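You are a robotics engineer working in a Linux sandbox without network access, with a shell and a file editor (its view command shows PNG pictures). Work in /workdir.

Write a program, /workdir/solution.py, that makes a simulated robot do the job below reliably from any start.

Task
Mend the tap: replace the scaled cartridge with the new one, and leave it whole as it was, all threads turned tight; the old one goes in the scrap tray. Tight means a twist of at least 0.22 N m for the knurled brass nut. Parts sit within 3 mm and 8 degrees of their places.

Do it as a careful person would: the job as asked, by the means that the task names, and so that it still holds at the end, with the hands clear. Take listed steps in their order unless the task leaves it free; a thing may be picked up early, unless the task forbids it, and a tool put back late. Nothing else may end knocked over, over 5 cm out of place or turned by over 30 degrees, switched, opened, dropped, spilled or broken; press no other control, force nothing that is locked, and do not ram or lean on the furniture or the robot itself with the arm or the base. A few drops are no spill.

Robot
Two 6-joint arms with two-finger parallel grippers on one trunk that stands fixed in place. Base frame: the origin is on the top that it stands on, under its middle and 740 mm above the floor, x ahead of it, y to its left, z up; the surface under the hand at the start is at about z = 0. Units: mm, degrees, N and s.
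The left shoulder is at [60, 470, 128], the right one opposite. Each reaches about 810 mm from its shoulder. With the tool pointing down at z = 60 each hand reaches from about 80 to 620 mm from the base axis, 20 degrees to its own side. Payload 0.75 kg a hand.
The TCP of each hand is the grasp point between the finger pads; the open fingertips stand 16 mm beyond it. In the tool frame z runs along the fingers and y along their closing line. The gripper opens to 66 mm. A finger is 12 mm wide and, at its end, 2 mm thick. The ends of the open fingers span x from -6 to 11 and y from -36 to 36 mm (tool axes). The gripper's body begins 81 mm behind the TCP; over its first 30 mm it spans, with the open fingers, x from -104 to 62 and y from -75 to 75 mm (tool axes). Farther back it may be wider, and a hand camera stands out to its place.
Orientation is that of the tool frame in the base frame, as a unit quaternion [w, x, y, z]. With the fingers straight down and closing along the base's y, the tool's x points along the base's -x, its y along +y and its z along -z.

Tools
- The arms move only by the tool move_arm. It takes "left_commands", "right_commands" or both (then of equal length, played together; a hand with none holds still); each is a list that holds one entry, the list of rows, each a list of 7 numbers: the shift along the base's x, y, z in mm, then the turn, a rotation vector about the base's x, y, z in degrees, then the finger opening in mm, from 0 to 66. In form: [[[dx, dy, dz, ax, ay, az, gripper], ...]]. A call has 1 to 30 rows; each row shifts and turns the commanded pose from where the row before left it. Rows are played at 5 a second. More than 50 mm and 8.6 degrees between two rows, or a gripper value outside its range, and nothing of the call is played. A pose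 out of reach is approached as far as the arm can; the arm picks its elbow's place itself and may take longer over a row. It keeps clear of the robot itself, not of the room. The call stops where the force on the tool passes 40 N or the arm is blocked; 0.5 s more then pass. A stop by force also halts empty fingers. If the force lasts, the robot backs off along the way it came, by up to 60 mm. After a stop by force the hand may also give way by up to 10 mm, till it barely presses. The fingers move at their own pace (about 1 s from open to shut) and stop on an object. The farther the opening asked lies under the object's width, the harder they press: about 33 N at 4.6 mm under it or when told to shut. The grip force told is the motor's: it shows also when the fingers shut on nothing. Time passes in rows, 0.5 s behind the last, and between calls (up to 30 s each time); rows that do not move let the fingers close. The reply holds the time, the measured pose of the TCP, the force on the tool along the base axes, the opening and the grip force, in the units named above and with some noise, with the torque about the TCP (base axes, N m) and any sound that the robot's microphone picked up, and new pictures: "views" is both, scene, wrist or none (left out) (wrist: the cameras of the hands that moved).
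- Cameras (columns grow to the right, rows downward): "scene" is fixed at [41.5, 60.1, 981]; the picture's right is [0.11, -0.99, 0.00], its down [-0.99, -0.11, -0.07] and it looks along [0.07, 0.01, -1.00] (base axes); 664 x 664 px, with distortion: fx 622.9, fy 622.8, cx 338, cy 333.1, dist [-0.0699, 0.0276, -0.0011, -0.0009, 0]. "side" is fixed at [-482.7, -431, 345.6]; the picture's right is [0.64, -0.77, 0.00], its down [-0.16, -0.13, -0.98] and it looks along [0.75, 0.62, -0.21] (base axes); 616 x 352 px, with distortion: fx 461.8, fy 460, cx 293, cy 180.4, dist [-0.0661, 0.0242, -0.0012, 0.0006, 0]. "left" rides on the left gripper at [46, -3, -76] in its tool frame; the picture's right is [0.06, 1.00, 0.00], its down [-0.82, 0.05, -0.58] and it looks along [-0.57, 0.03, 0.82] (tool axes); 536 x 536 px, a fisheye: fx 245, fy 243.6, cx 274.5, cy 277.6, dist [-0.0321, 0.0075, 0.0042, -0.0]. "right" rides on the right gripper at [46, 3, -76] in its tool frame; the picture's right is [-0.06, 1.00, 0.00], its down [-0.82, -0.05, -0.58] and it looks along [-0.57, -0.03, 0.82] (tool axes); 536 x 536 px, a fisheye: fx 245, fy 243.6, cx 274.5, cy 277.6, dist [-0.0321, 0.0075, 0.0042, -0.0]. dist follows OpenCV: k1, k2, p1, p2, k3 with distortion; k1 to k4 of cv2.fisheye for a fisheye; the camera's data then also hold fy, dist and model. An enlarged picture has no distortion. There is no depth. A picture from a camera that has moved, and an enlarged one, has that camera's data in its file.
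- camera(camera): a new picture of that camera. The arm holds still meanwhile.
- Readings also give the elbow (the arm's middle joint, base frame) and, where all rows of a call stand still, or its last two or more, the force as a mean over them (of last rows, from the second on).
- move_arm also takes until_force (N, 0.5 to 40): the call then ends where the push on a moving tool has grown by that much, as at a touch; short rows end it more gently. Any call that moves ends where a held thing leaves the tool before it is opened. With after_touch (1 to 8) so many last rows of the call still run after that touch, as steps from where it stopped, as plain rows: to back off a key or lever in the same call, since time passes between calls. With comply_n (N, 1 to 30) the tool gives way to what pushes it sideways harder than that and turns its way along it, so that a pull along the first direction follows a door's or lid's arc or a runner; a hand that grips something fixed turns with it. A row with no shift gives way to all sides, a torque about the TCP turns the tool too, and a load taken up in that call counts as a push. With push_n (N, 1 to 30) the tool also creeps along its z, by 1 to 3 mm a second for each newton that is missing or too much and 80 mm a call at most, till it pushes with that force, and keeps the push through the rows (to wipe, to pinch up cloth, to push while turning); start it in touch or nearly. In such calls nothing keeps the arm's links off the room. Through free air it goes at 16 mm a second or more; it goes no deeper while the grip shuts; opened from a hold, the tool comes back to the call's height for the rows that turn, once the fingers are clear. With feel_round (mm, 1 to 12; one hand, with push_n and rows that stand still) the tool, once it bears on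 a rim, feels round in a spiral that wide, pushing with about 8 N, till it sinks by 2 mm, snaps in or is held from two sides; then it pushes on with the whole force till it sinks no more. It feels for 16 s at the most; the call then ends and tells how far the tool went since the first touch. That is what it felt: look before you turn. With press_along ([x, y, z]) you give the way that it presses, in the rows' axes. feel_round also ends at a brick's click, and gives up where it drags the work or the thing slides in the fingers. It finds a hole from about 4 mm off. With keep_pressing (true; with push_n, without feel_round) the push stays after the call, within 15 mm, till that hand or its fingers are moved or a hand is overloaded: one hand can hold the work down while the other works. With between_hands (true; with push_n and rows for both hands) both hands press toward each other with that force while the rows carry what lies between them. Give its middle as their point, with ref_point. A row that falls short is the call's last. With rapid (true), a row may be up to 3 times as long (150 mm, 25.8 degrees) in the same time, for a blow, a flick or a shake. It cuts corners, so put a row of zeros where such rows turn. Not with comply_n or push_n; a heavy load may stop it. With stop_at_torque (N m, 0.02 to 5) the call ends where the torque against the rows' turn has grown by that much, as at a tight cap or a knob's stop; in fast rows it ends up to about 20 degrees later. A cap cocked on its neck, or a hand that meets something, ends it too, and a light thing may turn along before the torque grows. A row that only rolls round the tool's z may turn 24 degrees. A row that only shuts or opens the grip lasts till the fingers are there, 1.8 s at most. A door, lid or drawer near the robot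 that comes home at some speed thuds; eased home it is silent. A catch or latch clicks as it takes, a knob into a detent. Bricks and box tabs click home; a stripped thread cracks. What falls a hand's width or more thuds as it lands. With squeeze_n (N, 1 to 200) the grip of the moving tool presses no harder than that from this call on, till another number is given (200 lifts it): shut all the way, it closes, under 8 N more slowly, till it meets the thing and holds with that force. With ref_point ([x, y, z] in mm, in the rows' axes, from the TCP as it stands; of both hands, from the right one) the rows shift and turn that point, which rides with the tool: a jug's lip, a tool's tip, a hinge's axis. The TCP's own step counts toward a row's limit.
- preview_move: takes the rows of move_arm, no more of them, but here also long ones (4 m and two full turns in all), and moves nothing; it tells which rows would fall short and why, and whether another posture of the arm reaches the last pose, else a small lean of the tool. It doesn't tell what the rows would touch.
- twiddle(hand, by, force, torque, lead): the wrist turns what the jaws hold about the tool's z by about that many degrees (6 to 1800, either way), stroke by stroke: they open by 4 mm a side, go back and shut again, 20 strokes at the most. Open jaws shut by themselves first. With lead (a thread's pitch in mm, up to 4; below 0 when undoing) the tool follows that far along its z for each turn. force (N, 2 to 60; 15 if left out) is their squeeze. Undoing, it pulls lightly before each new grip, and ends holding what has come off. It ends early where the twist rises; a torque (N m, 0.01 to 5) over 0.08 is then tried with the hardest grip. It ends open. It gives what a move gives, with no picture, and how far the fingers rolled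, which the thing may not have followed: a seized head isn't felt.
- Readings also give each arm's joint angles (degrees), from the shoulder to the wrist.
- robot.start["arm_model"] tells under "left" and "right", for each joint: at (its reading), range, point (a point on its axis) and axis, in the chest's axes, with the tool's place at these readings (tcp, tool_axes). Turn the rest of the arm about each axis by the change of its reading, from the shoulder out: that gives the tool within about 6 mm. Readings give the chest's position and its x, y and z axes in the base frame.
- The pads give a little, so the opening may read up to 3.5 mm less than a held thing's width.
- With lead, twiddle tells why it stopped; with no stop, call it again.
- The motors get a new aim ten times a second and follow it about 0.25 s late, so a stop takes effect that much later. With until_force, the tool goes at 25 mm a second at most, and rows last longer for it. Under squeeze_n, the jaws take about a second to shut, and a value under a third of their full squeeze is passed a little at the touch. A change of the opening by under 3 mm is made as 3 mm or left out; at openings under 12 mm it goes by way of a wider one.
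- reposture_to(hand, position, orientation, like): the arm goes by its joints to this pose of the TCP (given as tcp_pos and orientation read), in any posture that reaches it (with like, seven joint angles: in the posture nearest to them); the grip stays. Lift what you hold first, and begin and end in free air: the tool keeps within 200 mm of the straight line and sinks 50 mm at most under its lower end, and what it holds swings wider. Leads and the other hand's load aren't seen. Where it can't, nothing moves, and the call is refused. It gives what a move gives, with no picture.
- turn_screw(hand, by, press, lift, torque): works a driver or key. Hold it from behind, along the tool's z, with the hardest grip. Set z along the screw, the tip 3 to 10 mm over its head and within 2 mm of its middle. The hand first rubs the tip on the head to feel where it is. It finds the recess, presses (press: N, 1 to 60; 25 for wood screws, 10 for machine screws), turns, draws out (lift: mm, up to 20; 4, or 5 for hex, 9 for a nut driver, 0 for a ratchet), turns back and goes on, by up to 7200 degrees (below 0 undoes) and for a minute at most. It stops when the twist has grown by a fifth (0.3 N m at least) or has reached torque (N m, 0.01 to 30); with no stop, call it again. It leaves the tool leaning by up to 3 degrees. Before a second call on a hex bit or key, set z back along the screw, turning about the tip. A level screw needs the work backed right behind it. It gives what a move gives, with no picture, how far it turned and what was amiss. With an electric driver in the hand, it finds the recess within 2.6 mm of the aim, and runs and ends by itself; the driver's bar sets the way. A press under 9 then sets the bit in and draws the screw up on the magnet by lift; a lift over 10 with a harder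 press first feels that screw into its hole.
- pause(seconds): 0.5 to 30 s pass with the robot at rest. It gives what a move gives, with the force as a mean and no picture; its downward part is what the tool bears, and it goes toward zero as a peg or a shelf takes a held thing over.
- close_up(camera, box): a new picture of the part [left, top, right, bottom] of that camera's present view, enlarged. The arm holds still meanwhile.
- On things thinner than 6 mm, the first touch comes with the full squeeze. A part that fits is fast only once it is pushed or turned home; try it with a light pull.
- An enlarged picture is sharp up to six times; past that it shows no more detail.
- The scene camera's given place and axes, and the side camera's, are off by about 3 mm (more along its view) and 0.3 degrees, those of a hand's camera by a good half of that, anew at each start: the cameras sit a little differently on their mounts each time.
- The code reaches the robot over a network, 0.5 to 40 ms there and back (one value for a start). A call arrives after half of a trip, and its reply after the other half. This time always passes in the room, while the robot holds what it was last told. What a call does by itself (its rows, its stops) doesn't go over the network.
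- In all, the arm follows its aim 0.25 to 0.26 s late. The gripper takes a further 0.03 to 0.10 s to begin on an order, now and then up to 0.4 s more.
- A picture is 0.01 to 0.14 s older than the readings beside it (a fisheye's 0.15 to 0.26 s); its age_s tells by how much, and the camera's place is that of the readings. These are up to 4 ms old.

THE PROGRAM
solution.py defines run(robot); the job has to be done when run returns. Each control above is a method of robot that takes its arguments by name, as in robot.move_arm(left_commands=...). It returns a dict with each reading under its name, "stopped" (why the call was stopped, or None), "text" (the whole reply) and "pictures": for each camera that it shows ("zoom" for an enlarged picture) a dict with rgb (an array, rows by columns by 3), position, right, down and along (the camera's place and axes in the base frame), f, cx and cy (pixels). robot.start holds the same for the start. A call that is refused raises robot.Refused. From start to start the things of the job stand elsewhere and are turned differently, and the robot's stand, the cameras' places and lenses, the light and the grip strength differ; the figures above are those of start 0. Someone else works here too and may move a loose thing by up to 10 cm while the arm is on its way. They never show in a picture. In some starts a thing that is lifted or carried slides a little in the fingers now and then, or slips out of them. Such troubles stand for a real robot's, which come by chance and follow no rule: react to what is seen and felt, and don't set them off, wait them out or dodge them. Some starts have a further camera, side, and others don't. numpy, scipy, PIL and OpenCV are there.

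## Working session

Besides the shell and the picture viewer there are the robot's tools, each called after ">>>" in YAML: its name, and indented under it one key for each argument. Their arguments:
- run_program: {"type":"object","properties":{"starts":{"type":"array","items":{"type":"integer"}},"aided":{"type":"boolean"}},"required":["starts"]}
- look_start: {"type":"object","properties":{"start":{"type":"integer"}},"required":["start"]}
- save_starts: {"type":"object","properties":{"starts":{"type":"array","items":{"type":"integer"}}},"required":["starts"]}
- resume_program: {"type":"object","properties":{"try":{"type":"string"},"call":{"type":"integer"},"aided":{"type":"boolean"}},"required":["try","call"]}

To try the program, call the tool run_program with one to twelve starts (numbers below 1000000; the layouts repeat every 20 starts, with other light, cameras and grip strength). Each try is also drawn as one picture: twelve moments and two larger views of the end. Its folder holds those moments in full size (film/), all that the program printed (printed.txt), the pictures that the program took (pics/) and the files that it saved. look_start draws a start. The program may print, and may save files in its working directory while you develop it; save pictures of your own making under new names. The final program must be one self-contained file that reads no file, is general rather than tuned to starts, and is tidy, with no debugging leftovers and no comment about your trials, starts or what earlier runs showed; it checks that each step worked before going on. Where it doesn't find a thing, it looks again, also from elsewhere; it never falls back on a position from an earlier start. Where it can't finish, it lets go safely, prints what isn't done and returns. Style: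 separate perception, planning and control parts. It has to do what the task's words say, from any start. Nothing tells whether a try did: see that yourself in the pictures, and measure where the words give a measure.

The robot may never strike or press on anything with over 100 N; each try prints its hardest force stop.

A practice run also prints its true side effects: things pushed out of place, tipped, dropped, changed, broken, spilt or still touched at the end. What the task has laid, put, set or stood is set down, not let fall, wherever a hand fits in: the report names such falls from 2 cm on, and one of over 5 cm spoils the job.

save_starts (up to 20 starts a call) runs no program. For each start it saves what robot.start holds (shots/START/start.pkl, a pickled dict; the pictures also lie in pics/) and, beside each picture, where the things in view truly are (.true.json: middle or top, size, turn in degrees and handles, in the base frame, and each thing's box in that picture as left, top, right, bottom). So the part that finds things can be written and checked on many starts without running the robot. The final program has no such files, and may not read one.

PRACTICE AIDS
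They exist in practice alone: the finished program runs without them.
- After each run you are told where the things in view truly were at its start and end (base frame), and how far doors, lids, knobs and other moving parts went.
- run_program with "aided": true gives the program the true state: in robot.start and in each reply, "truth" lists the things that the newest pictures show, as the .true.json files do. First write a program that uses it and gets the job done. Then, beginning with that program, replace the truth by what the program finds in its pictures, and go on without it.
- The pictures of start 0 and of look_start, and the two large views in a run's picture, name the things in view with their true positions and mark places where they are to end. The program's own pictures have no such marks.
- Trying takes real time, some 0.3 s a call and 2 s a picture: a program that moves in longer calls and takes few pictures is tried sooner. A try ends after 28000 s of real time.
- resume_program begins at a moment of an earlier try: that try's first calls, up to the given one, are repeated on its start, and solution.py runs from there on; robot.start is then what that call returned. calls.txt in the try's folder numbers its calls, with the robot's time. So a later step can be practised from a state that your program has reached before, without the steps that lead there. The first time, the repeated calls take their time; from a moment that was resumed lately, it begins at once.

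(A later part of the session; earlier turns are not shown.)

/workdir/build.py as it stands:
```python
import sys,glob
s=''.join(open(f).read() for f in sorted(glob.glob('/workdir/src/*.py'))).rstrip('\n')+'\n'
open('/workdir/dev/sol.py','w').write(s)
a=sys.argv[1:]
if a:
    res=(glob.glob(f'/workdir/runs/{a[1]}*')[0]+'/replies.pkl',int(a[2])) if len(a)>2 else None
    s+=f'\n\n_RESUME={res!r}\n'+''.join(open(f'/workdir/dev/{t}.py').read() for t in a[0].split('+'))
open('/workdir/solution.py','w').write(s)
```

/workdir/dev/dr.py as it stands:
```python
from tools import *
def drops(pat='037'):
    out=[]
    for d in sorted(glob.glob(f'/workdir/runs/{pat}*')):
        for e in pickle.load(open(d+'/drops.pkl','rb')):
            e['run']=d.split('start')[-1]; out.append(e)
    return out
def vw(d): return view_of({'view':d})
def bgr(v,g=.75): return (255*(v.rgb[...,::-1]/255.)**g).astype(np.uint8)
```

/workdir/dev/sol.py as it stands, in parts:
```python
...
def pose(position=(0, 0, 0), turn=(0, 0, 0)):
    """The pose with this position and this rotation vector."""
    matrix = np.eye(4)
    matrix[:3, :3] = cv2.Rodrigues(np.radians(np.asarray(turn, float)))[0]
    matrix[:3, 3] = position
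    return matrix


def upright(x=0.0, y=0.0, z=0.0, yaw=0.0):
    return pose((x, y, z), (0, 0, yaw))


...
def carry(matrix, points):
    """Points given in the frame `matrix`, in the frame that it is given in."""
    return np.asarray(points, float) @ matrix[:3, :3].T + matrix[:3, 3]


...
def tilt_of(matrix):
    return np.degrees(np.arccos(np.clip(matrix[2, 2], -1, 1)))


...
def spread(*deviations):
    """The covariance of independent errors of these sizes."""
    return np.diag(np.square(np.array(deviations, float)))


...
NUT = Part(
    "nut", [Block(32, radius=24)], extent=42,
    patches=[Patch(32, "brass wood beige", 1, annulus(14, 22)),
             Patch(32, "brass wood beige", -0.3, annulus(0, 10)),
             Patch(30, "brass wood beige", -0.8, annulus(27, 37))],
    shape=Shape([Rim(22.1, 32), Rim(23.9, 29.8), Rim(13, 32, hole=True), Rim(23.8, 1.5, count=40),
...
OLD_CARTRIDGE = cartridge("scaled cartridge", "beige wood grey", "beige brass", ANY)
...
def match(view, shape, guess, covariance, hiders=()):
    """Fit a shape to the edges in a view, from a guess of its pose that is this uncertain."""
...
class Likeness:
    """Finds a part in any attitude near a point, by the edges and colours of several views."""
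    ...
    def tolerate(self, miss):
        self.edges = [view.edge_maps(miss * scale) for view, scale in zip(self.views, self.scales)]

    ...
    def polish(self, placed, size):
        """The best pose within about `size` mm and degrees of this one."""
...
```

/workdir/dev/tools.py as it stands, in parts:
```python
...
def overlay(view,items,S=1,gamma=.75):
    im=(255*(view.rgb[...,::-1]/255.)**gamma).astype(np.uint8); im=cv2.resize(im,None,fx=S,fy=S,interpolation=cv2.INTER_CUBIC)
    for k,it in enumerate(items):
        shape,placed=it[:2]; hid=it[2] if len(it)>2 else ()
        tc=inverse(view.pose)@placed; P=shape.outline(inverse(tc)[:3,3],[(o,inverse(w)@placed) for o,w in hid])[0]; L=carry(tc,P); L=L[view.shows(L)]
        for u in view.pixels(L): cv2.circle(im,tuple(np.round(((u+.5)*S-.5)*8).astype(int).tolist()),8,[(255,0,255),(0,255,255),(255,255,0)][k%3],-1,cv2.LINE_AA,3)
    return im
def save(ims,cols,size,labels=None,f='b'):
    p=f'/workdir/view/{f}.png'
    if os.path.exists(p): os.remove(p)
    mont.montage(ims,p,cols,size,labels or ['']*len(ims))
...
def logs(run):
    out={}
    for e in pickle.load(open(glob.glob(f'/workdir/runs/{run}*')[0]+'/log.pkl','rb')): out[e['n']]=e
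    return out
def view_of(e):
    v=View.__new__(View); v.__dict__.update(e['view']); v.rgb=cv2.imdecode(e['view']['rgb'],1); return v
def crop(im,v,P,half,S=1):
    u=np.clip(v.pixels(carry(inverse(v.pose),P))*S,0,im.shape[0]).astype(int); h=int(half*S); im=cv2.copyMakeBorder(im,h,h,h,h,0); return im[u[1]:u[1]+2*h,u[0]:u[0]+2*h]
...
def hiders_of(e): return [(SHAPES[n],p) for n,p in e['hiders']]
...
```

>>> run_program:
  starts: [20,21,23,24,25,27,29,30,32,33]

```text
start 20: the program ran to its end; ended at 858 s after 458 calls; force stops 0; side effects: none; picture: runs/062_start20/film.png
truly, at the start (base frame, mm): cartridge middle [201.0, -24.0, 43.0], turned 81.0 degrees; chrome dome cover middle [121.0, 50.0, 87.0], turned -180.0 degrees; chrome tap lever middle [121.0, 82.0, 135.0], turned -180.0 degrees; scrap tray top [183.0, -117.0, 4.0], turned -2.0 degrees; tap leaflet middle [416.0, 16.0, 133.0], turned -100.0 degrees; scrap tray middle [183.0, -117.0, 15.0], turned -2.0 degrees
truly, at the end (base frame, mm): cartridge middle [121.0, 49.0, 91.0], turned 180.0 degrees; chrome dome cover middle [121.0, 50.0, 87.0], turned -179.0 degrees; chrome tap lever middle [121.0, 82.0, 135.0], turned 179.0 degrees; scaled cartridge middle [183.0, -116.0, 47.0], turned 159.0 degrees; scrap tray top [183.0, -117.0, 4.0], turned -2.0 degrees
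  the right arm stopped: forced: the held thing left the tool
  the left arm stopped: forced: the held thing left the tool
  the left arm stopped: forced: the held thing left the tool
The tap is mended.

start 21: the program ran to its end; ended at 1209 s after 399 calls; force stops 0; side effects: none; picture: runs/062_start21/film.png
truly, at the start (base frame, mm): cartridge middle [251.0, -23.0, 43.0], turned 18.0 degrees; chrome dome cover middle [121.0, 0.0, 87.0], turned -180.0 degrees; chrome tap lever middle [121.0, 32.0, 135.0], turned -180.0 degrees; scrap tray top [68.0, -247.0, 4.0], turned -55.0 degrees; tap leaflet middle [428.0, 90.0, 133.0], turned -96.0 degrees; scrap tray middle [68.0, -247.0, 15.0], turned -55.0 degrees
truly, at the end (base frame, mm): cartridge middle [251.0, -23.0, 43.0], turned 18.0 degrees; red clamp ring middle [274.0, 252.0, 4.0], turned -140.0 degrees; knurled brass nut middle [170.0, 239.0, 16.0], turned -71.0 degrees; chrome dome cover middle [230.0, 137.0, 29.0], turned -161.0 degrees; chrome tap lever middle [61.0, 224.0, 18.0], turned 167.0 degrees; scaled cartridge middle [122.0, 0.0, 100.0], turned 161.0 degrees; scrap tray top [68.0, -247.0, 4.0], turned -55.0 degrees; scrap tray middle [68.0, -247.0, 15.0], turned -55.0 degrees
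  the lever does not stand where it was
  the lever is not between the fingers as it should be
  the right arm stopped: forced: the held thing left the tool
Stopped: the scaled cartridge is nowhere to be seen. Not done: put the scaled cartridge into the scrap tray; fit the new cartridge; fit the ring; fit the nut; fit the dome cover; fit the lever; move the hands clear.

start 23: the program ran to its end; ended at 4986 s after 1735 calls; force stops 0; side effects: none; picture: runs/062_start23/film.png
truly, at the start (base frame, mm): cartridge middle [189.0, -22.0, 43.0], turned 65.0 degrees; chrome dome cover middle [221.0, 100.0, 87.0], turned -180.0 degrees; chrome tap lever middle [221.0, 132.0, 135.0], turned -180.0 degrees; scrap tray top [258.0, -172.0, 4.0], turned -111.0 degrees; scrap tray middle [258.0, -172.0, 15.0], turned -111.0 degrees; tap leaflet middle [522.0, 313.0, 133.0], turned -108.0 degrees
truly, at the end (base frame, mm): 
  the left arm stopped: forced: the held thing left the tool
  the left arm stopped: forced: the held thing left the tool
  the nut does not come to stand
  the nut does not come to stand
  the nut does not come to stand
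  the nut does not come to stand
  the nut does not come to stand
  the nut does not come to stand
  the nut does not come to stand
  the nut does not come to stand
  the nut does not come to stand
Stopped: it went wrong again and again. Not done: fit the nut; fit the dome cover; fit the lever; move the hands clear.

start 24: the program ran to its end; ended at 740 s after 456 calls; force stops 0; side effects: none; picture: runs/062_start24/film.png
truly, at the start (base frame, mm): cartridge middle [280.0, -47.0, 43.0], turned -145.0 degrees; chrome dome cover middle [221.0, 50.0, 87.0], turned -180.0 degrees; chrome tap lever middle [221.0, 82.0, 135.0], turned 180.0 degrees; scrap tray top [211.0, -273.0, 4.0], turned -92.0 degrees; tap leaflet middle [439.0, 258.0, 133.0], turned -83.0 degrees; scrap tray middle [211.0, -273.0, 15.0], turned -92.0 degrees
truly, at the end (base frame, mm): cartridge middle [221.0, 48.0, 91.0], turned -180.0 degrees; chrome dome cover middle [221.0, 50.0, 87.0], turned 179.0 degrees; chrome tap lever middle [220.0, 82.0, 135.0], turned -177.0 degrees; scaled cartridge middle [207.0, -278.0, 47.0], turned 141.0 degrees; scrap tray top [211.0, -273.0, 4.0], turned -92.0 degrees; tap leaflet middle [439.0, 258.0, 133.0], turned -83.0 degrees; scrap tray middle [211.0, -273.0, 15.0], turned -92.0 degrees
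  the left arm stopped: forced: the held thing left the tool
  the left arm stopped: forced: the held thing left the tool
  the left arm stopped: forced: the held thing left the tool
The tap is mended.

start 25: the program ran to its end; ended at 860 s after 480 calls; force stops 0; side effects: none; picture: runs/062_start25/film.png
truly, at the start (base frame, mm): cartridge middle [119.0, -29.0, 43.0], turned -45.0 degrees; chrome dome cover middle [271.0, 100.0, 87.0], turned -180.0 degrees; chrome tap lever middle [271.0, 132.0, 135.0], turned -180.0 degrees; scrap tray top [377.0, -146.0, 4.0], turned -125.0 degrees; tap leaflet middle [487.0, 310.0, 133.0], turned -99.0 degrees; scrap tray middle [377.0, -146.0, 15.0], turned -125.0 degrees
truly, at the end (base frame, mm): cartridge middle [271.0, 99.0, 91.0], turned 178.0 degrees; chrome dome cover middle [271.0, 100.0, 87.0], turned 97.0 degrees; chrome tap lever middle [271.0, 132.0, 135.0], turned 179.0 degrees; scaled cartridge middle [375.0, -150.0, 47.0], turned 140.0 degrees; scrap tray top [377.0, -146.0, 4.0], turned -125.0 degrees; tap leaflet middle [487.0, 310.0, 133.0], turned -99.0 degrees
  the left arm stopped: forced: the held thing left the tool
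  the left arm stopped: forced: the held thing left the tool
  the dome cover is not between the fingers as it should be
  the left arm stopped: forced: the held thing left the tool
  the lever has shifted in the fingers
The tap is mended.

start 27: the program ran to its end; ended at 839 s after 439 calls; force stops 0; side effects: none; picture: runs/062_start27/film.png
truly, at the start (base frame, mm): cartridge middle [194.0, -145.0, 43.0], turned 36.0 degrees; chrome dome cover middle [221.0, 0.0, 87.0], turned -180.0 degrees; chrome tap lever middle [221.0, 32.0, 135.0], turned -180.0 degrees; scrap tray top [224.0, -308.0, 4.0], turned -108.0 degrees; tap leaflet middle [441.0, 103.0, 133.0], turned -108.0 degrees; scrap tray middle [224.0, -308.0, 15.0], turned -108.0 degrees
truly, at the end (base frame, mm): cartridge middle [221.0, -1.0, 91.0], turned -178.0 degrees; chrome dome cover middle [221.0, 0.0, 87.0], turned -91.0 degrees; chrome tap lever middle [221.0, 32.0, 135.0], turned 179.0 degrees; scaled cartridge middle [224.0, -308.0, 47.0], turned 141.0 degrees; scrap tray top [224.0, -308.0, 4.0], turned -108.0 degrees; scrap tray middle [224.0, -308.0, 15.0], turned -108.0 degrees
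  the left arm stopped: forced: the held thing left the tool
  the left arm stopped: forced: the held thing left the tool
  the left arm stopped: forced: the held thing left the tool
The tap is mended.

start 29: the program ran to its end; ended at 1220 s after 577 calls; force stops 0; side effects: none; picture: runs/062_start29/film.png
truly, at the start (base frame, mm): cartridge middle [207.0, 20.0, 43.0], turned 7.0 degrees; chrome dome cover middle [271.0, 100.0, 87.0], turned -180.0 degrees; chrome tap lever middle [271.0, 132.0, 135.0], turned 180.0 degrees; scrap tray top [349.0, -110.0, 4.0], turned 83.0 degrees; scrap tray middle [349.0, -110.0, 15.0], turned 83.0 degrees; tap leaflet middle [609.0, 193.0, 133.0], turned -96.0 degrees
truly, at the end (base frame, mm): cartridge middle [271.0, 99.0, 91.0], turned -180.0 degrees; chrome dome cover middle [271.0, 100.0, 87.0], turned 63.0 degrees; chrome tap lever middle [271.0, 132.0, 135.0], turned -179.0 degrees; scaled cartridge middle [350.0, -113.0, 47.0], turned 140.0 degrees; scrap tray top [349.0, -110.0, 4.0], turned 83.0 degrees
  the left arm stopped: forced: the held thing left the tool
  the left arm stopped: forced: the held thing left the tool
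  the left arm stopped: forced: the held thing left the tool
  the lever stood awkwardly and has been moved
The tap is mended.

start 30: the program ran to its end; ended at 769 s after 419 calls; force stops 0; side effects: none; picture: runs/062_start30/film.png
truly, at the start (base frame, mm): cartridge middle [302.0, 137.0, 43.0], turned 23.0 degrees; chrome dome cover middle [171.0, 100.0, 87.0], turned -180.0 degrees; chrome tap lever middle [171.0, 132.0, 135.0], turned 180.0 degrees; scrap tray top [116.0, -171.0, 4.0], turned 125.0 degrees; tap leaflet middle [464.0, 115.0, 133.0], turned -90.0 degrees
truly, at the end (base frame, mm): cartridge middle [171.0, 99.0, 91.0], turned 180.0 degrees; chrome dome cover middle [171.0, 100.0, 87.0], turned 42.0 degrees; chrome tap lever middle [170.0, 132.0, 135.0], turned -178.0 degrees; scaled cartridge middle [115.0, -173.0, 47.0], turned 170.0 degrees; scrap tray top [116.0, -171.0, 4.0], turned 125.0 degrees
  the left arm stopped: forced: the held thing left the tool
  the left arm stopped: forced: the held thing left the tool
  the left arm stopped: forced: the held thing left the tool
The tap is mended.

start 32: the program ran to its end; ended at 882 s after 483 calls; force stops 0; side effects: none; picture: runs/062_start32/film.png
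truly, at the start (base frame, mm): cartridge middle [285.0, 149.0, 43.0], turned -146.0 degrees; chrome dome cover middle [171.0, 100.0, 87.0], turned -180.0 degrees; chrome tap lever middle [171.0, 132.0, 135.0], turned 180.0 degrees; scrap tray top [112.0, -143.0, 4.0], turned -68.0 degrees; tap leaflet middle [468.0, 133.0, 133.0], turned -95.0 degrees
truly, at the end (base frame, mm): cartridge middle [171.0, 99.0, 91.0], turned 178.0 degrees; chrome dome cover middle [171.0, 100.0, 87.0], turned -113.0 degrees; chrome tap lever middle [172.0, 132.0, 135.0], turned 179.0 degrees; scaled cartridge middle [111.0, -144.0, 47.0], turned 170.0 degrees; scrap tray top [112.0, -143.0, 4.0], turned -68.0 degrees
  the left arm stopped: forced: the held thing left the tool
  the left arm stopped: forced: the held thing left the tool
  the left arm stopped: forced: the held thing left the tool
  the lever does not stand where it was
  the lever stood awkwardly and has been moved
The tap is mended.

start 33: the program ran to its end; ended at 728 s after 433 calls; force stops 0; side effects: none; picture: runs/062_start33/film.png
truly, at the start (base frame, mm): cartridge middle [174.0, 118.0, 43.0], turned 171.0 degrees; chrome dome cover middle [271.0, 100.0, 87.0], turned -180.0 degrees; chrome tap lever middle [271.0, 132.0, 135.0], turned 180.0 degrees; scrap tray top [288.0, -104.0, 4.0], turned 24.0 degrees; tap leaflet middle [507.0, 155.0, 133.0], turned -90.0 degrees
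truly, at the end (base frame, mm): cartridge middle [271.0, 99.0, 91.0], turned -180.0 degrees; chrome dome cover middle [271.0, 100.0, 87.0], turned -180.0 degrees; chrome tap lever middle [271.0, 132.0, 135.0], turned -180.0 degrees; scaled cartridge middle [287.0, -105.0, 47.0], turned 150.0 degrees; scrap tray top [288.0, -104.0, 4.0], turned 24.0 degrees
  the left arm stopped: forced: the held thing left the tool
  the left arm stopped: forced: the held thing left the tool
  the ring does not stand where it was
  the left arm stopped: forced: the held thing left the tool
The tap is mended.
```

```bash
cd /workdir; awk '/^put the scaled/{f=1} f' runs/062_start21/log.txt | grep -v "settle" | head -50 | cut -c1-150; echo; awk '/^fit the nut/{f=1} f' runs/062_start23/log.txt | grep -E "!!|match nut|^  [a-z]|set_fingers\[0" | head -34 | cut -c1-150
```

```text
put the scaled cartridge into the scrap tray
   #78 t651 search scrap tray (radial,130) s0.99 [  62.7 -245.7    0. ] y124.0 t0.0
   #79 t651 search new cartridge (radial,130) s0.81 [244.4 -23.8   0. ] y-0.0 t0.0
   #80 t663 match FINGERS s0.71 [-1.1 -0.2  1.9] y0.1 t0.0 d[-1.1 -0.2  1.9  0.  -0.   0.1]
   #81 t663 search tap (fisheye,80) s0.90 [123.7   6.8   0. ] y-6.0 t0.0
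   #82 t663 match BOARD s0.92 [124.7  10.1   2.5] y-3.4 t0.6 d[ 0.6  3.4  2.5 -0.3 -0.6  2.6]
   #83 t663 match tap s0.77 [124.8  10.3   1.3] y-3.2 t0.9 d[ 0.1  0.2 -1.2  1.1  0.4  0.1]
   cal [ 0.9 -0.5  0.5  0.1  0.9 -1.6] [ 0.   0.3 -2.2] [-0. -0. -0.] [111.7   2.8   0. ] y-0.7 t0.0 res [ 0. -0.  0.] 0.0
   #84 t666 match BOARD s0.93 [112.9   2.5   0.7] y-0.7 t0.7 d[ 1.2 -0.2  0.7 -0.7 -0.1 -0. ]
   #85 t666 match tap s0.73 [113.    2.6  -0.2] y-0.7 t0.3 d[ 1.3 -0.1 -0.2 -0.3 -0.   0. ]
   #86 t666 match tap s0.73 [113.    2.5  -0.1] y-0.7 t0.4 d[ 0.1 -0.  -0.8  0.3  0.1  0.1]
   cal [ 0.4 -0.7  0.7  0.2  0.7 -3.1] [ 0.   0.3 -2.2] [ 0. -0.  0.] [111.7   2.9   0. ] y0.3 t0.0 res [-0.  -0.2 -0. ] 0.2
   #87 t669 match BOARD s0.91 [111.4   2.1   0.6] y0.4 t0.7 d[-0.3 -0.8  0.6  0.2  0.7  0.1]
   #88 t669 match tap s0.89 [111.4   2.1   0.6] y0.4 t0.6 d[-0.3 -0.8  0.6  0.4 -0.4  0. ]
   cal [ 0.2 -0.4  0.4  0.4  1.  -3.5] [ 0.   0.3 -2.2] [-0.4 -0.1 -0.2] [111.7   2.7   0. ] y0.5 t0.0 res [ 0.3  0.6 -0.1] 0.8
   #89 t674 match BOARD s0.92 [112.    1.1  -0.8] y0.4 t0.5 d[ 0.3 -1.6 -0.8 -0.4  0.3 -0.1]
   #90 t674 match tap s0.93 [112.    1.   -0.8] y0.5 t0.3 d[ 0.3 -1.7 -0.8  0.2  0.3 -0. ]
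   cal [ 0.3 -0.5  0.5  0.2  0.9 -3.2] [ 0.   0.3 -2.2] [-0.1 -0.3 -0.4] [111.6   1.6   0. ] y0.4 t0.0 res [-0.3  0.8  0.5] 1.0
   #91 t678 match scaled cartridge s0.75 [111.9   0.9  47.8] y1.0 t0.1 d[-0.6 -1.3 -0.9 -0.1 -0.1  0.3]
    c293 set_fingers[0.0] x1 [111.1   0.6 127.7] y91 o8.0 M-0.06 under [111.    1.1  46.7]
    c296 !! forced drop of scaled cartridge: the held thing left the tool
  the right arm stopped: forced: the held thing left the tool
    c297 set_fingers[0.0] x1 [ 97.5 -65.9 181.1] y91 o0.0 M0.03 under [ 98.1 -65.  100.1]
    c299 set_fingers[20.0] x1 [ 96.9 -67.5 181.5] y91 o20.0 M-0.04 under [ 97.5 -67.1 100.5]
   #92 t711 !! likeness scaled cartridge at [253.5 142.1  20. ] s-0.09 mid[228.7 142.6  45.5] t164
   #93 t737 !! likeness scaled cartridge at [111.6   1.6 100. ] s0.12 mid[112.3   3.6  92.4] t3
   #94 t770 !! likeness scaled cartridge at [ 97.5 -65.9  20. ] s0.01 mid[113.7 -23.9  63.3] t148
   #95 t801 !! likeness scaled cartridge at [257.5 234.1  20. ] s-0.05 mid[260.5 253.3  13.5] t150
   #96 t841 !! likeness scaled cartridge at [-58.5 -65.9  20. ] s-0.01 mid[-55.5 -13.4  57.3] t12
   #97 t869 !! likeness scaled cartridge at [-222.5  -49.9   20. ] s-0.12 mid[-198.3  -14.9   50.2] t168
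   #98 t925 !! likeness scaled cartridge at [-106.5  -41.9   20. ] s-0.12 mid[-77.3 -12.4  34. ] t148
   #99 t959 !! likeness scaled cartridge at [77.5 94.1 20. ] s0.01 mid[84.7 52.8  3.6] t108
   #100 t999 !! likeness scaled cartridge at [ 417.5 -189.9   20. ] s-0.06 mid[ 424.2 -171.7   57.6] t158
   #101 t1036 !! likeness scaled cartridge at [-54.5  62.1  20. ] s-0.01 mid[-40.5  17.6  49. ] t138
   #102 t1070 !! likeness scaled cartridge at [   5.5 -293.9   20. ] s-0.11 mid[  36.7 -302.2   49.5] t172
   #103 t1112 !! likeness scaled cartridge at [-106.5   42.1   20. ] s-0.11 mid[-75.5  29.1  53.5] t153
   #104 t1143 !! likeness scaled cartridge at [ 161.5 -233.9   20. ] s-0.10 mid[ 128.2 -270.9   32.7] t178
   #105 t1179 !! likeness scaled cartridge at [109.5 150.1  20. ] s-0.07 mid[132.2 116.8   9.3] t71
Stopped: the scaled cartridge is nowhere to be seen. Not done: put the scaled cartridge into the scrap tray; fit the new cartridge; fit the ring; fit 
    c395 set_fingers[66.0] x1 [ 230.3 -259.6  269.7] y-21 o65.7 M0.06
    c397 set_fingers[85.7] x1 [ 230.9 -258.9  272.8] y-21 o65.7 M0.03

   #145 t543 match nut s0.70 [ 99.6 100.9  -0.2] y-23.1 t0.3 d[-1.3 -0.7 -0.3  0.  -0.3 -0. ]
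    c302 set_fingers[0.0] x1 [ 98.8 100.6  26.8] y157 o46.1 M0.01 under [ 98.7 100.8  -0.2]
    c304 t556.7 !! None / thud {}
    c305 !! forced drop of nut: the held thing left the tool
  the left arm stopped: forced: the held thing left the tool
    c306 set_fingers[0.0] x1 [161.9  99.7 168.9] y-84 o0.0 M-0.01 under [161.9  99.6 141.9]
   #146 t580 !! likeness nut at [61.9 95.7 20. ] s0.29 mid[50.6 95.7 23.2] t5
   #148 t598 match nut s0.47 [50.2 98.3  2.1] y-7.6 t0.8 d[ 2.6  0.9  2.1 -0.6  0.5  0. ]
    c320 t606 !! swing_in left [50.2 99.  25.5] y-67 lean25
   #149 t606 match nut s0.58 [49.9 96.8  3.6] y-7.6 t2.5 d[-2.   0.4 -3.2  1.3  3.7  0. ]
    c326 set_fingers[0.0] x1 [48.4 99.2 20.7] y-67 o45.9 M0.02
    c332 t642 !! swing_in left [ 77.8 118.2  20.9] y60 lean13 left7
   #150 t676 !! likeness nut at [ 87.  114.9  20. ] s0.30 mid[ 77.2 114.9  22.5] t4
   #152 t701 match nut s0.42 [ 77.3 116.6  -1.5] y-4.9 t0.9 d[-0.  -3.2 -1.5  0.8  0.2 -0. ]
    c352 t708 !! swing_in left [ 77.3 117.   25.2] y-80 lean4
   #153 t708 match nut s0.56 [ 77.2 116.7   4.7] y-4.8 t1.7 d[-0.5  1.2 -1.4  2.4  1.3  0. ]
    c361 set_fingers[0.0] x1 [ 77.8 118.5  22.1] y-80 o46.8 M-0.07
    c365 t737 !! swing_in left [ 80.2 121.9  19. ] y-80 lean0 left0
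   #154 t768 !! likeness nut at [ 92.2 125.3  20. ] s0.28 mid[ 84.2 125.3  25.1] t5
   #156 t795 match nut s0.44 [ 81.8 124.4  -1.4] y119.4 t0.7 d[-2.7  2.  -1.4 -0.2 -0.7 -0. ]
    c384 t803 !! swing_in left [ 82.3 124.5  27.8] y-46 lean5
   #157 t803 match nut s0.52 [ 83.3 123.1   1.3] y119.4 t3.4 d[ 0.4  0.7 -7.5  1.2 -1.3  0. ]
    c390 set_fingers[0.0] x1 [ 83.3 124.2  18.9] y-45 o47.0 M-0.06
    c394 t834 !! swing_in left [101.5 101.1  19. ] y140 lean0 left0
   #158 t872 !! likeness nut at [116.4 101.2  20. ] s0.28 mid[104.4 102.2  23. ] t2
   #160 t895 match nut s0.44 [106.  100.8  -5.6] y-98.6 t0.8 d[ 3.1  1.5 -5.6 -0.   0.8 -0. ]
    c414 t905 !! swing_in left [106.2 102.1  25.9] y156 lean2
   #161 t905 match nut s0.51 [106.2 101.3   2.5] y-98.6 t1.5 d[-0.2 -0.2 -4.4  0.6  1.7  0. ]
    c422 set_fingers[0.0] x1 [105.3 100.9  22.6] y156 o45.6 M-0.05
    c426 t935 !! swing_in left [ 79.2 121.7  19. ] y-80 lean0 left0
   #162 t967 !! likeness nut at [ 91.1 123.4  20. ] s0.28 mid[ 79.6 123.4  22.5] t3
   #164 t992 match nut s0.44 [ 79.1 125.1   2.7] y-5.3 t0.5 d[ 0.3 -2.3  2.7  0.5  0.2  0. ]
    c445 t1002 !! swing_in left [ 79.7 125.4  25.3] y130 lean3
   #165 t1002 match nut s0.53 [ 80.5 125.4   2.7] y-5.2 t2.5 d[-0.   0.9 -3.5  2.3 -0.2 -0. ]
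```

```bash
cd /workdir/dev; cat > c5.py <<'EOF'
from dr import *
ims=[]
e=logs('062_start21')[93]
for v in e['views']: v=vw(v); ims.append(crop(overlay(v,[(OLD_CARTRIDGE.contour,e['pose'],hiders_of(e))],1),v,carry(e['pose'],[0,0,40]),150))
L=logs('062_start23'); e=L[154]
for v in e['views']: v=vw(v); ims.append(crop(overlay(v,[(NUT.contour,e['pose'])],1),v,carry(e['pose'],[0,0,16]),100))
for n in (156,145):
    e=L[n]; v=view_of(e); ims.append(crop(overlay(v,[(NUT.shape,e['pose'])],1),v,carry(e['pose'],[0,0,16]),130))
save(ims,3,450)
EOF
python c5.py; grep -B3 -A12 "lever does not stand" ../runs/062_start21/log.txt | cut -c1-140 | head -12; grep -E "!!|^  [a-z]" ../runs/062_start21/log.txt | head -16 | cut -c1-130
```

```text
    c32 set_fingers[55.5] x1 [221.1 122.2  17.9] y-70 o55.3 M-0.02 under [221.2 122.4  -0.1]
   #46 t58 search lever (None,25) s0.59 [219.9 133.9   0. ] y-180.0 t0.0
   #47 t58 match lever s0.45 [221.1 130.1  -6. ] y-179.1 t0.3 d[-1.2  3.8 -6.  -0.3  0.   0.9]
  the lever does not stand where it was
    c35 set_fingers[55.5] x1 [216.3 116.8  71.7] y-71 o55.5 M0.03
    c37 set_fingers[75.5] x1 [215.9 115.7  74.4] y-71 o66.0 M0.01
   #48 t80 !! likeness lever at [219.9  99.5  20. ] s0.43 mid[218.4 114.3  14.7] t168
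    c48 t122 !! swing_in left [218.7 122.1  26.8] y95 lean39
   #49 t122 match lever s0.64 [219.1 122.6  33.2] y-174.0 t169.8 d[-0.   3.8 -3.   0.8  2.  -0.6]
    c51 settle x2 [218.6 119.3  74.9] y94 o60.0 M-0.05 miss [ 1.3 -0.1  0.3  0.3 -0.2  0.3]
    c52 settle x0 [219.3 119.9  38. ] y94 o60.0 M-0.05 miss [ 0.5 -0.7  0.3  0.1  0.   0.2]
    c54 set_fingers[0.0] x1 [218.9 120.1  28.6] y95 o39.0 M-0.07
    c24 t42.5 !! None / pop {}
  the lever does not stand where it was
   #48 t80 !! likeness lever at [219.9  99.5  20. ] s0.43 mid[218.4 114.3  14.7] t168
    c48 t122 !! swing_in left [218.7 122.1  26.8] y95 lean39
    c60 t157 !! swing_in left [206.7 148.3  21.6] y-60 lean39 left91
   #50 t190 !! likeness lever at [218.  200.2  20. ] s0.43 mid[209.5 191.   13.4] t167
    c79 t226 !! swing_in left [205.3 183.9  25.7] y175 lean47
    c92 t262 !! swing_in left [ 49.3 211.1  21.7] y20 lean39 left81
   #52 t297 !! likeness lever at [ 47.1 194.9  20. ] s0.25 mid[ 41.1 190.7  15.4] t88
    c111 t322 !! swing_in left [ 36.8 198.8  23.4] y-156 lean38
  the lever is not between the fingers as it should be
   #54 t364 !! likeness lever at [ 49.1 190.7  20. ] s0.24 mid[ 41.1 185.4  16.4] t88
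    c134 t387 !! swing_in left [ 36.9 193.9  24.1] y-158 lean39
    c148 t420 !! swing_in left [ 34.6 189.4  22.1] y20 lean39 left11
   #56 t457 !! likeness lever at [ 48.7 204.2  20. ] s0.44 mid[ 45.2 201.7  13.1] t4
    c177 t502.0 !! None / pop {}
```

View /workdir/view/b.png

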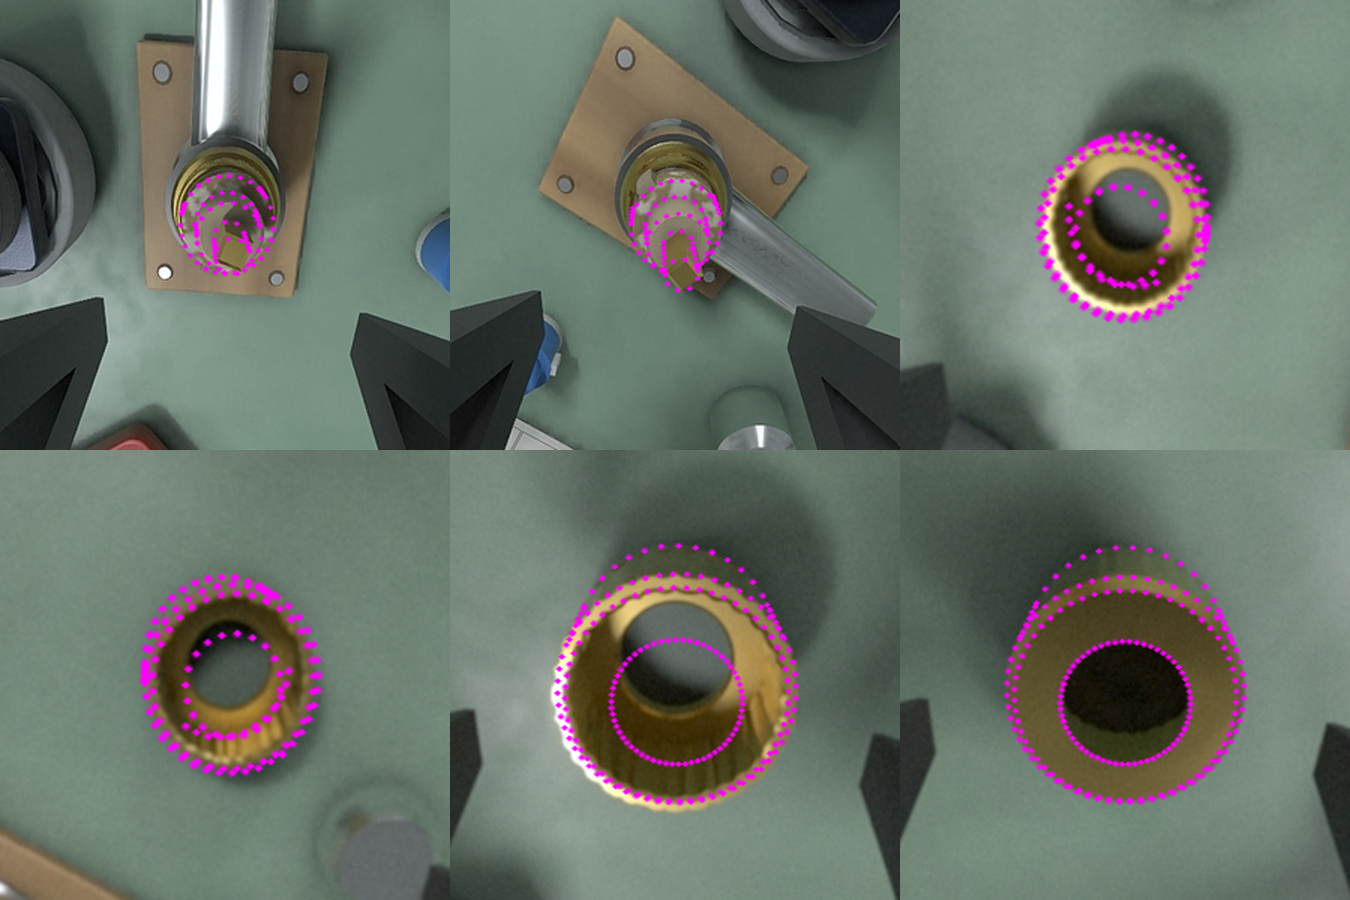

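```bash
cd /workdir/dev; awk '/^take off the lever/{f=1} f' ../runs/062_start21/log.txt | head -14 | cut -c1-150; grep -E "^c(2[2-9]|3[0-4]) " ../runs/062_start21/trace.txt | cut -c1-200; cat > c6.py <<'EOF'
from dr import *
L=logs('062_start23')
for n in (146,150,154,158):
    e=L[n]; V=[vw(v) for v in e['views']]; lk=Likeness(V,NUT,e['point'],hiders_of(e))
    mid=carry(e['pose'],NUT.middle)
    for name,P in (('up',e['pose']),('flip',upright(*mid[:2],32)@pose(turn=(180,0,0))),('up0',upright(*mid[:2],0))):
        out=[]
        for size,miss in ((8,2),(5,1.5),(3,1.2)):
            lk.tolerate(miss); r=lk.polish(P,size); P=r[2]; out+= [round(r[0],1),round(r[1],2)]
        print(n,name,out,carry(P,NUT.middle),round(tilt_of(P)),[round(match(v,NUT.contour,P,spread(2,2,2,2,2,2)).support,2) for v in V])
EOF
python c6.py; python sheet.py 062_start21 4 400 42 43 45 47; sed -n 100,160p ../src/c1_shapes.py
```

```text
take off the lever
   #15 t32 match lever s0.77 [112.    3.1 117.4] y-0.0 t0.1 d[ 0.3  0.3  0.4 -0.1  0.  -0.5]
    c17 settle x0 [111.6   3.3 188.9] y-90 o61.0 M-0.09 miss [ 0.4 -0.2 -0.9 -0.   0.5 -0.4]
    c22 settle x4 [112.    3.2 134.2] y-90 o61.0 M0.02 miss [ 0.  -0.1  0.8 -0.3  0.  -0. ]
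    c23 set_fingers[0.0] x1 [111.3   3.3 134.6] y-90 o36.4 M0.03 under [111.3   3.4 116.6]
    c24 t42.5 !! None / pop {}
   #16 t42 search scrap tray (radial,130) s0.99 [  62.7 -245.7    0. ] y124.0 t0.0
   #17 t42 search new cartridge (radial,130) s0.00 [163.2 -56.    0. ] y-0.0 t0.0
   #18 t47 match lever s0.17 [221.2 119.2  26.2] y19.1 t1.7 d[-0.1 -0.9 -3.8 -0.7  0.4 -0.4]
   #19 t47 match lever s0.17 [221.2 119.2  26.2] y19.1 t1.7 d[-0.1 -0.9 -3.8 -0.7  0.4 -0.4]
   #20 t47 match lever s0.17 [221.2 118.8  31.3] y19.3 t16.6 d[-0.2  3.   1.5 -0.7 -0.1 -0.3]
   #21 t47 match lever s0.23 [217.3 127.   31.8] y19.8 t21.4 d[-1.2  3.3  0.4  7.4 -1.   0.1]
   #22 t47 match lever s0.16 [223.2 115.8  27.2] y18.5 t6.2 d[ 0.7  2.2 -2.9  7.2 -0.8 -1.1]
   #23 t47 match lever s0.10 [224.4 111.9  29.1] y20.8 t15.7 d[ 0.5  3.2 -0.9  0.3 -0.3  1.2]
c22 t38.9 l n3 [-0.5 -2.5  5.1 -0.6 -0.1 -0. ] w61  -> [109.4 -10.8 132.5] F[-1.  -0.9 -2.8] Mz0.02 o61.0  
c23 t40.8 l n2 [0. 0. 0. 0. 0. 0.] w0  -> [108.7 -10.7 132.9] F[-0.4 -2.8 -0.5] Mz0.03 o36.4  
c24 t42.5 l n6 [-1.4  1.1 31.6 -0.3 -0.3 -0.1] w0  -> [109.2 -10.  161.2] F[-0.1 -0.3 -3.3] Mz-0.06 o36.4  pop
c26 t46.6 l n13 [ 115.9  117.4 -134.7    1.5    0.5   20.8] w0  -> [223.2 105.4  47.1] F[ 0.3 -0.3  2.3] Mz-0.02 o36.3  
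c28 t49.9 l n4 [ -3.7  -0.8 -19.1   1.1   0.3  -0.5] w0  -> [222.6 105.9  27.8] F[1.1 0.8 1.7] Mz-0.08 o35.6  
c29 t52.0 l n8 [0. 0. 0. 0. 0. 0.] w0 {'push_n': 3, 'press_along': [0, 0, -1]} -> [222.6 105.6  16.5] F[-0.3  0.5  7.9] Mz-0.05 o35.5  
c30 t54.1 l n8 [0. 0. 0. 0. 0. 0.] w0 {'push_n': 3, 'press_along': [0, 0, -1]} -> [222.6 105.6  16.5] F[ 0.  -0.2  7.3] Mz-0.04 o35.5  
c31 t54.8 l n1 [0.  0.  2.5 0.  0.  0. ] w0  -> [222.6 105.6  16.6] F[ 1.2 -0.4  3.1] Mz-0.01 o35.5  
c32 t56.1 l n2 [0. 0. 0. 0. 0. 0.] w56  -> [223.9 108.3  16.5] F[-0.5  1.8  2.2] Mz-0.02 o55.3  
c33 t57.9 l n6 [-2.6 -8.9 65.4 -2.3 -0.5 -1. ] w56  -> [218.6 102.9  70.2] F[ 0.5  0.1 -3.1] Mz0.02 o55.5  
146 up [np.float64(190.3), np.float64(0.42), np.float64(153.7), np.float64(0.34), np.float64(126.9), np.float64(0.29)] [50.62 95.7  23.18] 4 [np.float64(0.52), np.float64(0.51)]
146 flip [np.float64(176.2), np.float64(0.43), np.float64(139.9), np.float64(0.34), np.float64(123.4), np.float64(0.31)] [51.37 99.6  18.48] 179 [np.float64(0.72), np.float64(0.77)]
146 up0 [np.float64(149.2), np.float64(0.34), np.float64(122.7), np.float64(0.28), np.float64(92.0), np.float64(0.21)] [53.37 97.81 15.19] 6 [np.float64(0.49), np.float64(0.53)]
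150 up [np.float64(192.8), np.float64(0.43), np.float64(156.9), np.float64(0.35), np.float64(130.5), np.float64(0.29)] [ 77.21 114.88  22.52] 4 [np.float64(0.58), np.float64(0.56)]
150 flip [np.float64(178.7), np.float64(0.44), np.float64(140.5), np.float64(0.35), np.float64(118.3), np.float64(0.29)] [ 77.96 119.52  18.48] 180 [np.float64(0.72), np.float64(0.76)]
150 up0 [np.float64(186.5), np.float64(0.42), np.float64(155.4), np.float64(0.35), np.float64(130.3), np.float64(0.29)] [ 77.21 114.98  23.52] 3 [np.float64(0.57), np.float64(0.56)]
154 up [np.float64(192.8), np.float64(0.43), np.float64(153.1), np.float64(0.34), np.float64(127.9), np.float64(0.28)] [ 84.15 125.32  24.1 ] 5 [np.float64(0.54), np.float64(0.55)]
154 flip [np.float64(185.6), np.float64(0.46), np.float64(140.0), np.float64(0.34), np.float64(96.9), np.float64(0.23)] [ 82.15 127.96  25.48] 176 [np.float64(0.74), np.float64(0.48)]
154 up0 [np.float64(189.5), np.float64(0.42), np.float64(154.5), np.float64(0.35), np.float64(130.9), np.float64(0.29)] [ 82.15 122.93  24.52] 4 [np.float64(0.54), np.float64(0.54)]
158 up [np.float64(188.5), np.float64(0.42), np.float64(152.0), np.float64(0.34), np.float64(123.6), np.float64(0.28)] [104.36 102.22  23.04] 4 [np.float64(0.55), np.float64(0.53)]
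158 flip [np.float64(183.5), np.float64(0.45), np.float64(131.2), np.float64(0.32), np.float64(97.0), np.float64(0.24)] [106.36 104.87  26.48] 176 [np.float64(0.74), np.float64(0.46)]
158 up0 [np.float64(182.0), np.float64(0.41), np.float64(147.8), np.float64(0.33), np.float64(125.4), np.float64(0.28)] [106.36  99.83  23.52] 5 [np.float64(0.53), np.float64(0.54)]
    return inside


@dataclass
class Shape:
    """Edges that show in pictures, and the solids that may hide them."""
    edges: list
    solids: list = field(default_factory=list)

    def outline(self, eye, hiders=()):
        """Points, tangents, outward directions and cues of the edges that the eye can see.

        `hiders` are other shapes, each with the pose that leads from this frame into its own.
        """
        traces = [edge.trace(eye) for edge in self.edges]
        points, tangents, outward = (np.concatenate(column) for column in zip(*traces))
        cues = np.repeat([edge.cue for edge in self.edges], [len(trace[0]) for trace in traces])
        length = np.linalg.norm(eye - points, axis=1)
        depths = np.r_[np.arange(0.6, 10, 0.6), np.arange(10, 200, 2.0)]
        rays = points + (eye - points) * np.minimum(depths[:, None] / length, 1)[..., None]
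        seen = np.ones(len(points), bool)
        for shape, into in [(self, np.eye(4)), *hiders]:
            local = carry(into, rays)
            for inside in shape.solids:
                seen &= ~inside(local).any(axis=0)
        return points[seen], tangents[seen], outward[seen], cues[seen]


def turned(heights, radii, bore=None):
    """The shape of a turned body with this profile, good for any direction of view."""
    profile = list(zip(heights, radii))
    edges = [Rim(radius, z, count=int(1.6 * radius)) for z, radius in profile]
    edges += [wall(radius, low + 1, high - 1, count=int((high - low) / 4), top_radius=top_radius)
              for (low, radius), (high, top_radius) in zip(profile, profile[1:]) if high - low >= 8]
    if bore:
        edges += [Rim(bore[end], heights[end], hole=True, count=int(1.6 * bore[end]))
                  for end in (0, -1)]
    return Shape(edges, [lathe(heights, radii, bore)])


@dataclass
class Patch:
    """A level region that speaks for a thing (or, with a weight below 0, against it) by colour."""
    z: float
    colours: str
    weight: float
    region: callable


def annulus(inner, outer):
    return lambda x, y: (np.hypot(x, y) >= inner) & (np.hypot(x, y) < outer)


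def box(half_x, near, far):
    return lambda x, y: (np.abs(x) < half_x) & (y > near) & (y < far)


def without(region, *holes):
    return lambda x, y: region(x, y) & ~np.any([hole(x, y) for hole in holes], axis=0)
```

View /workdir/view/b.png

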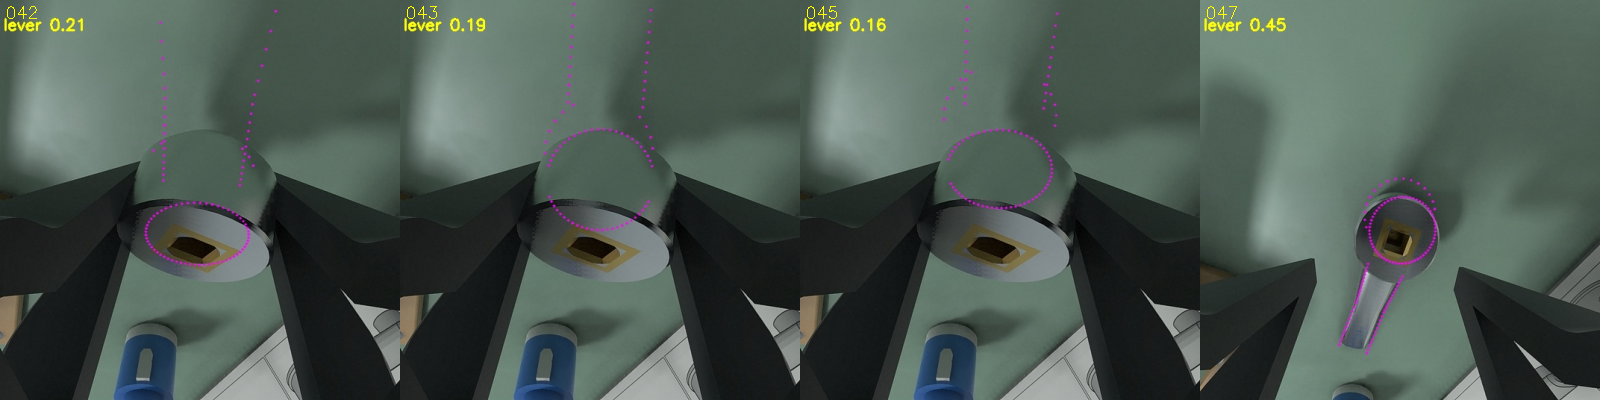

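```bash
cd /workdir; python build.py; wc solution.py; wc -l src/*.py; diff -r src src_v54 && echo same
```

```text
  2287  12483 105315 solution.py
   136 src/a_head.py
   226 src/c1_shapes.py
   144 src/c2_things.py
   244 src/d1_view.py
    28 src/d2_lug.py
    97 src/d3_fallen.py
   112 src/e1_arm.py
   268 src/e2_bench.py
    93 src/e3_leaning.py
   209 src/f1_hand.py
    61 src/f2_crew.py
   263 src/g1_scout.py
   406 src/g2_job.py
  2287 total
same
```

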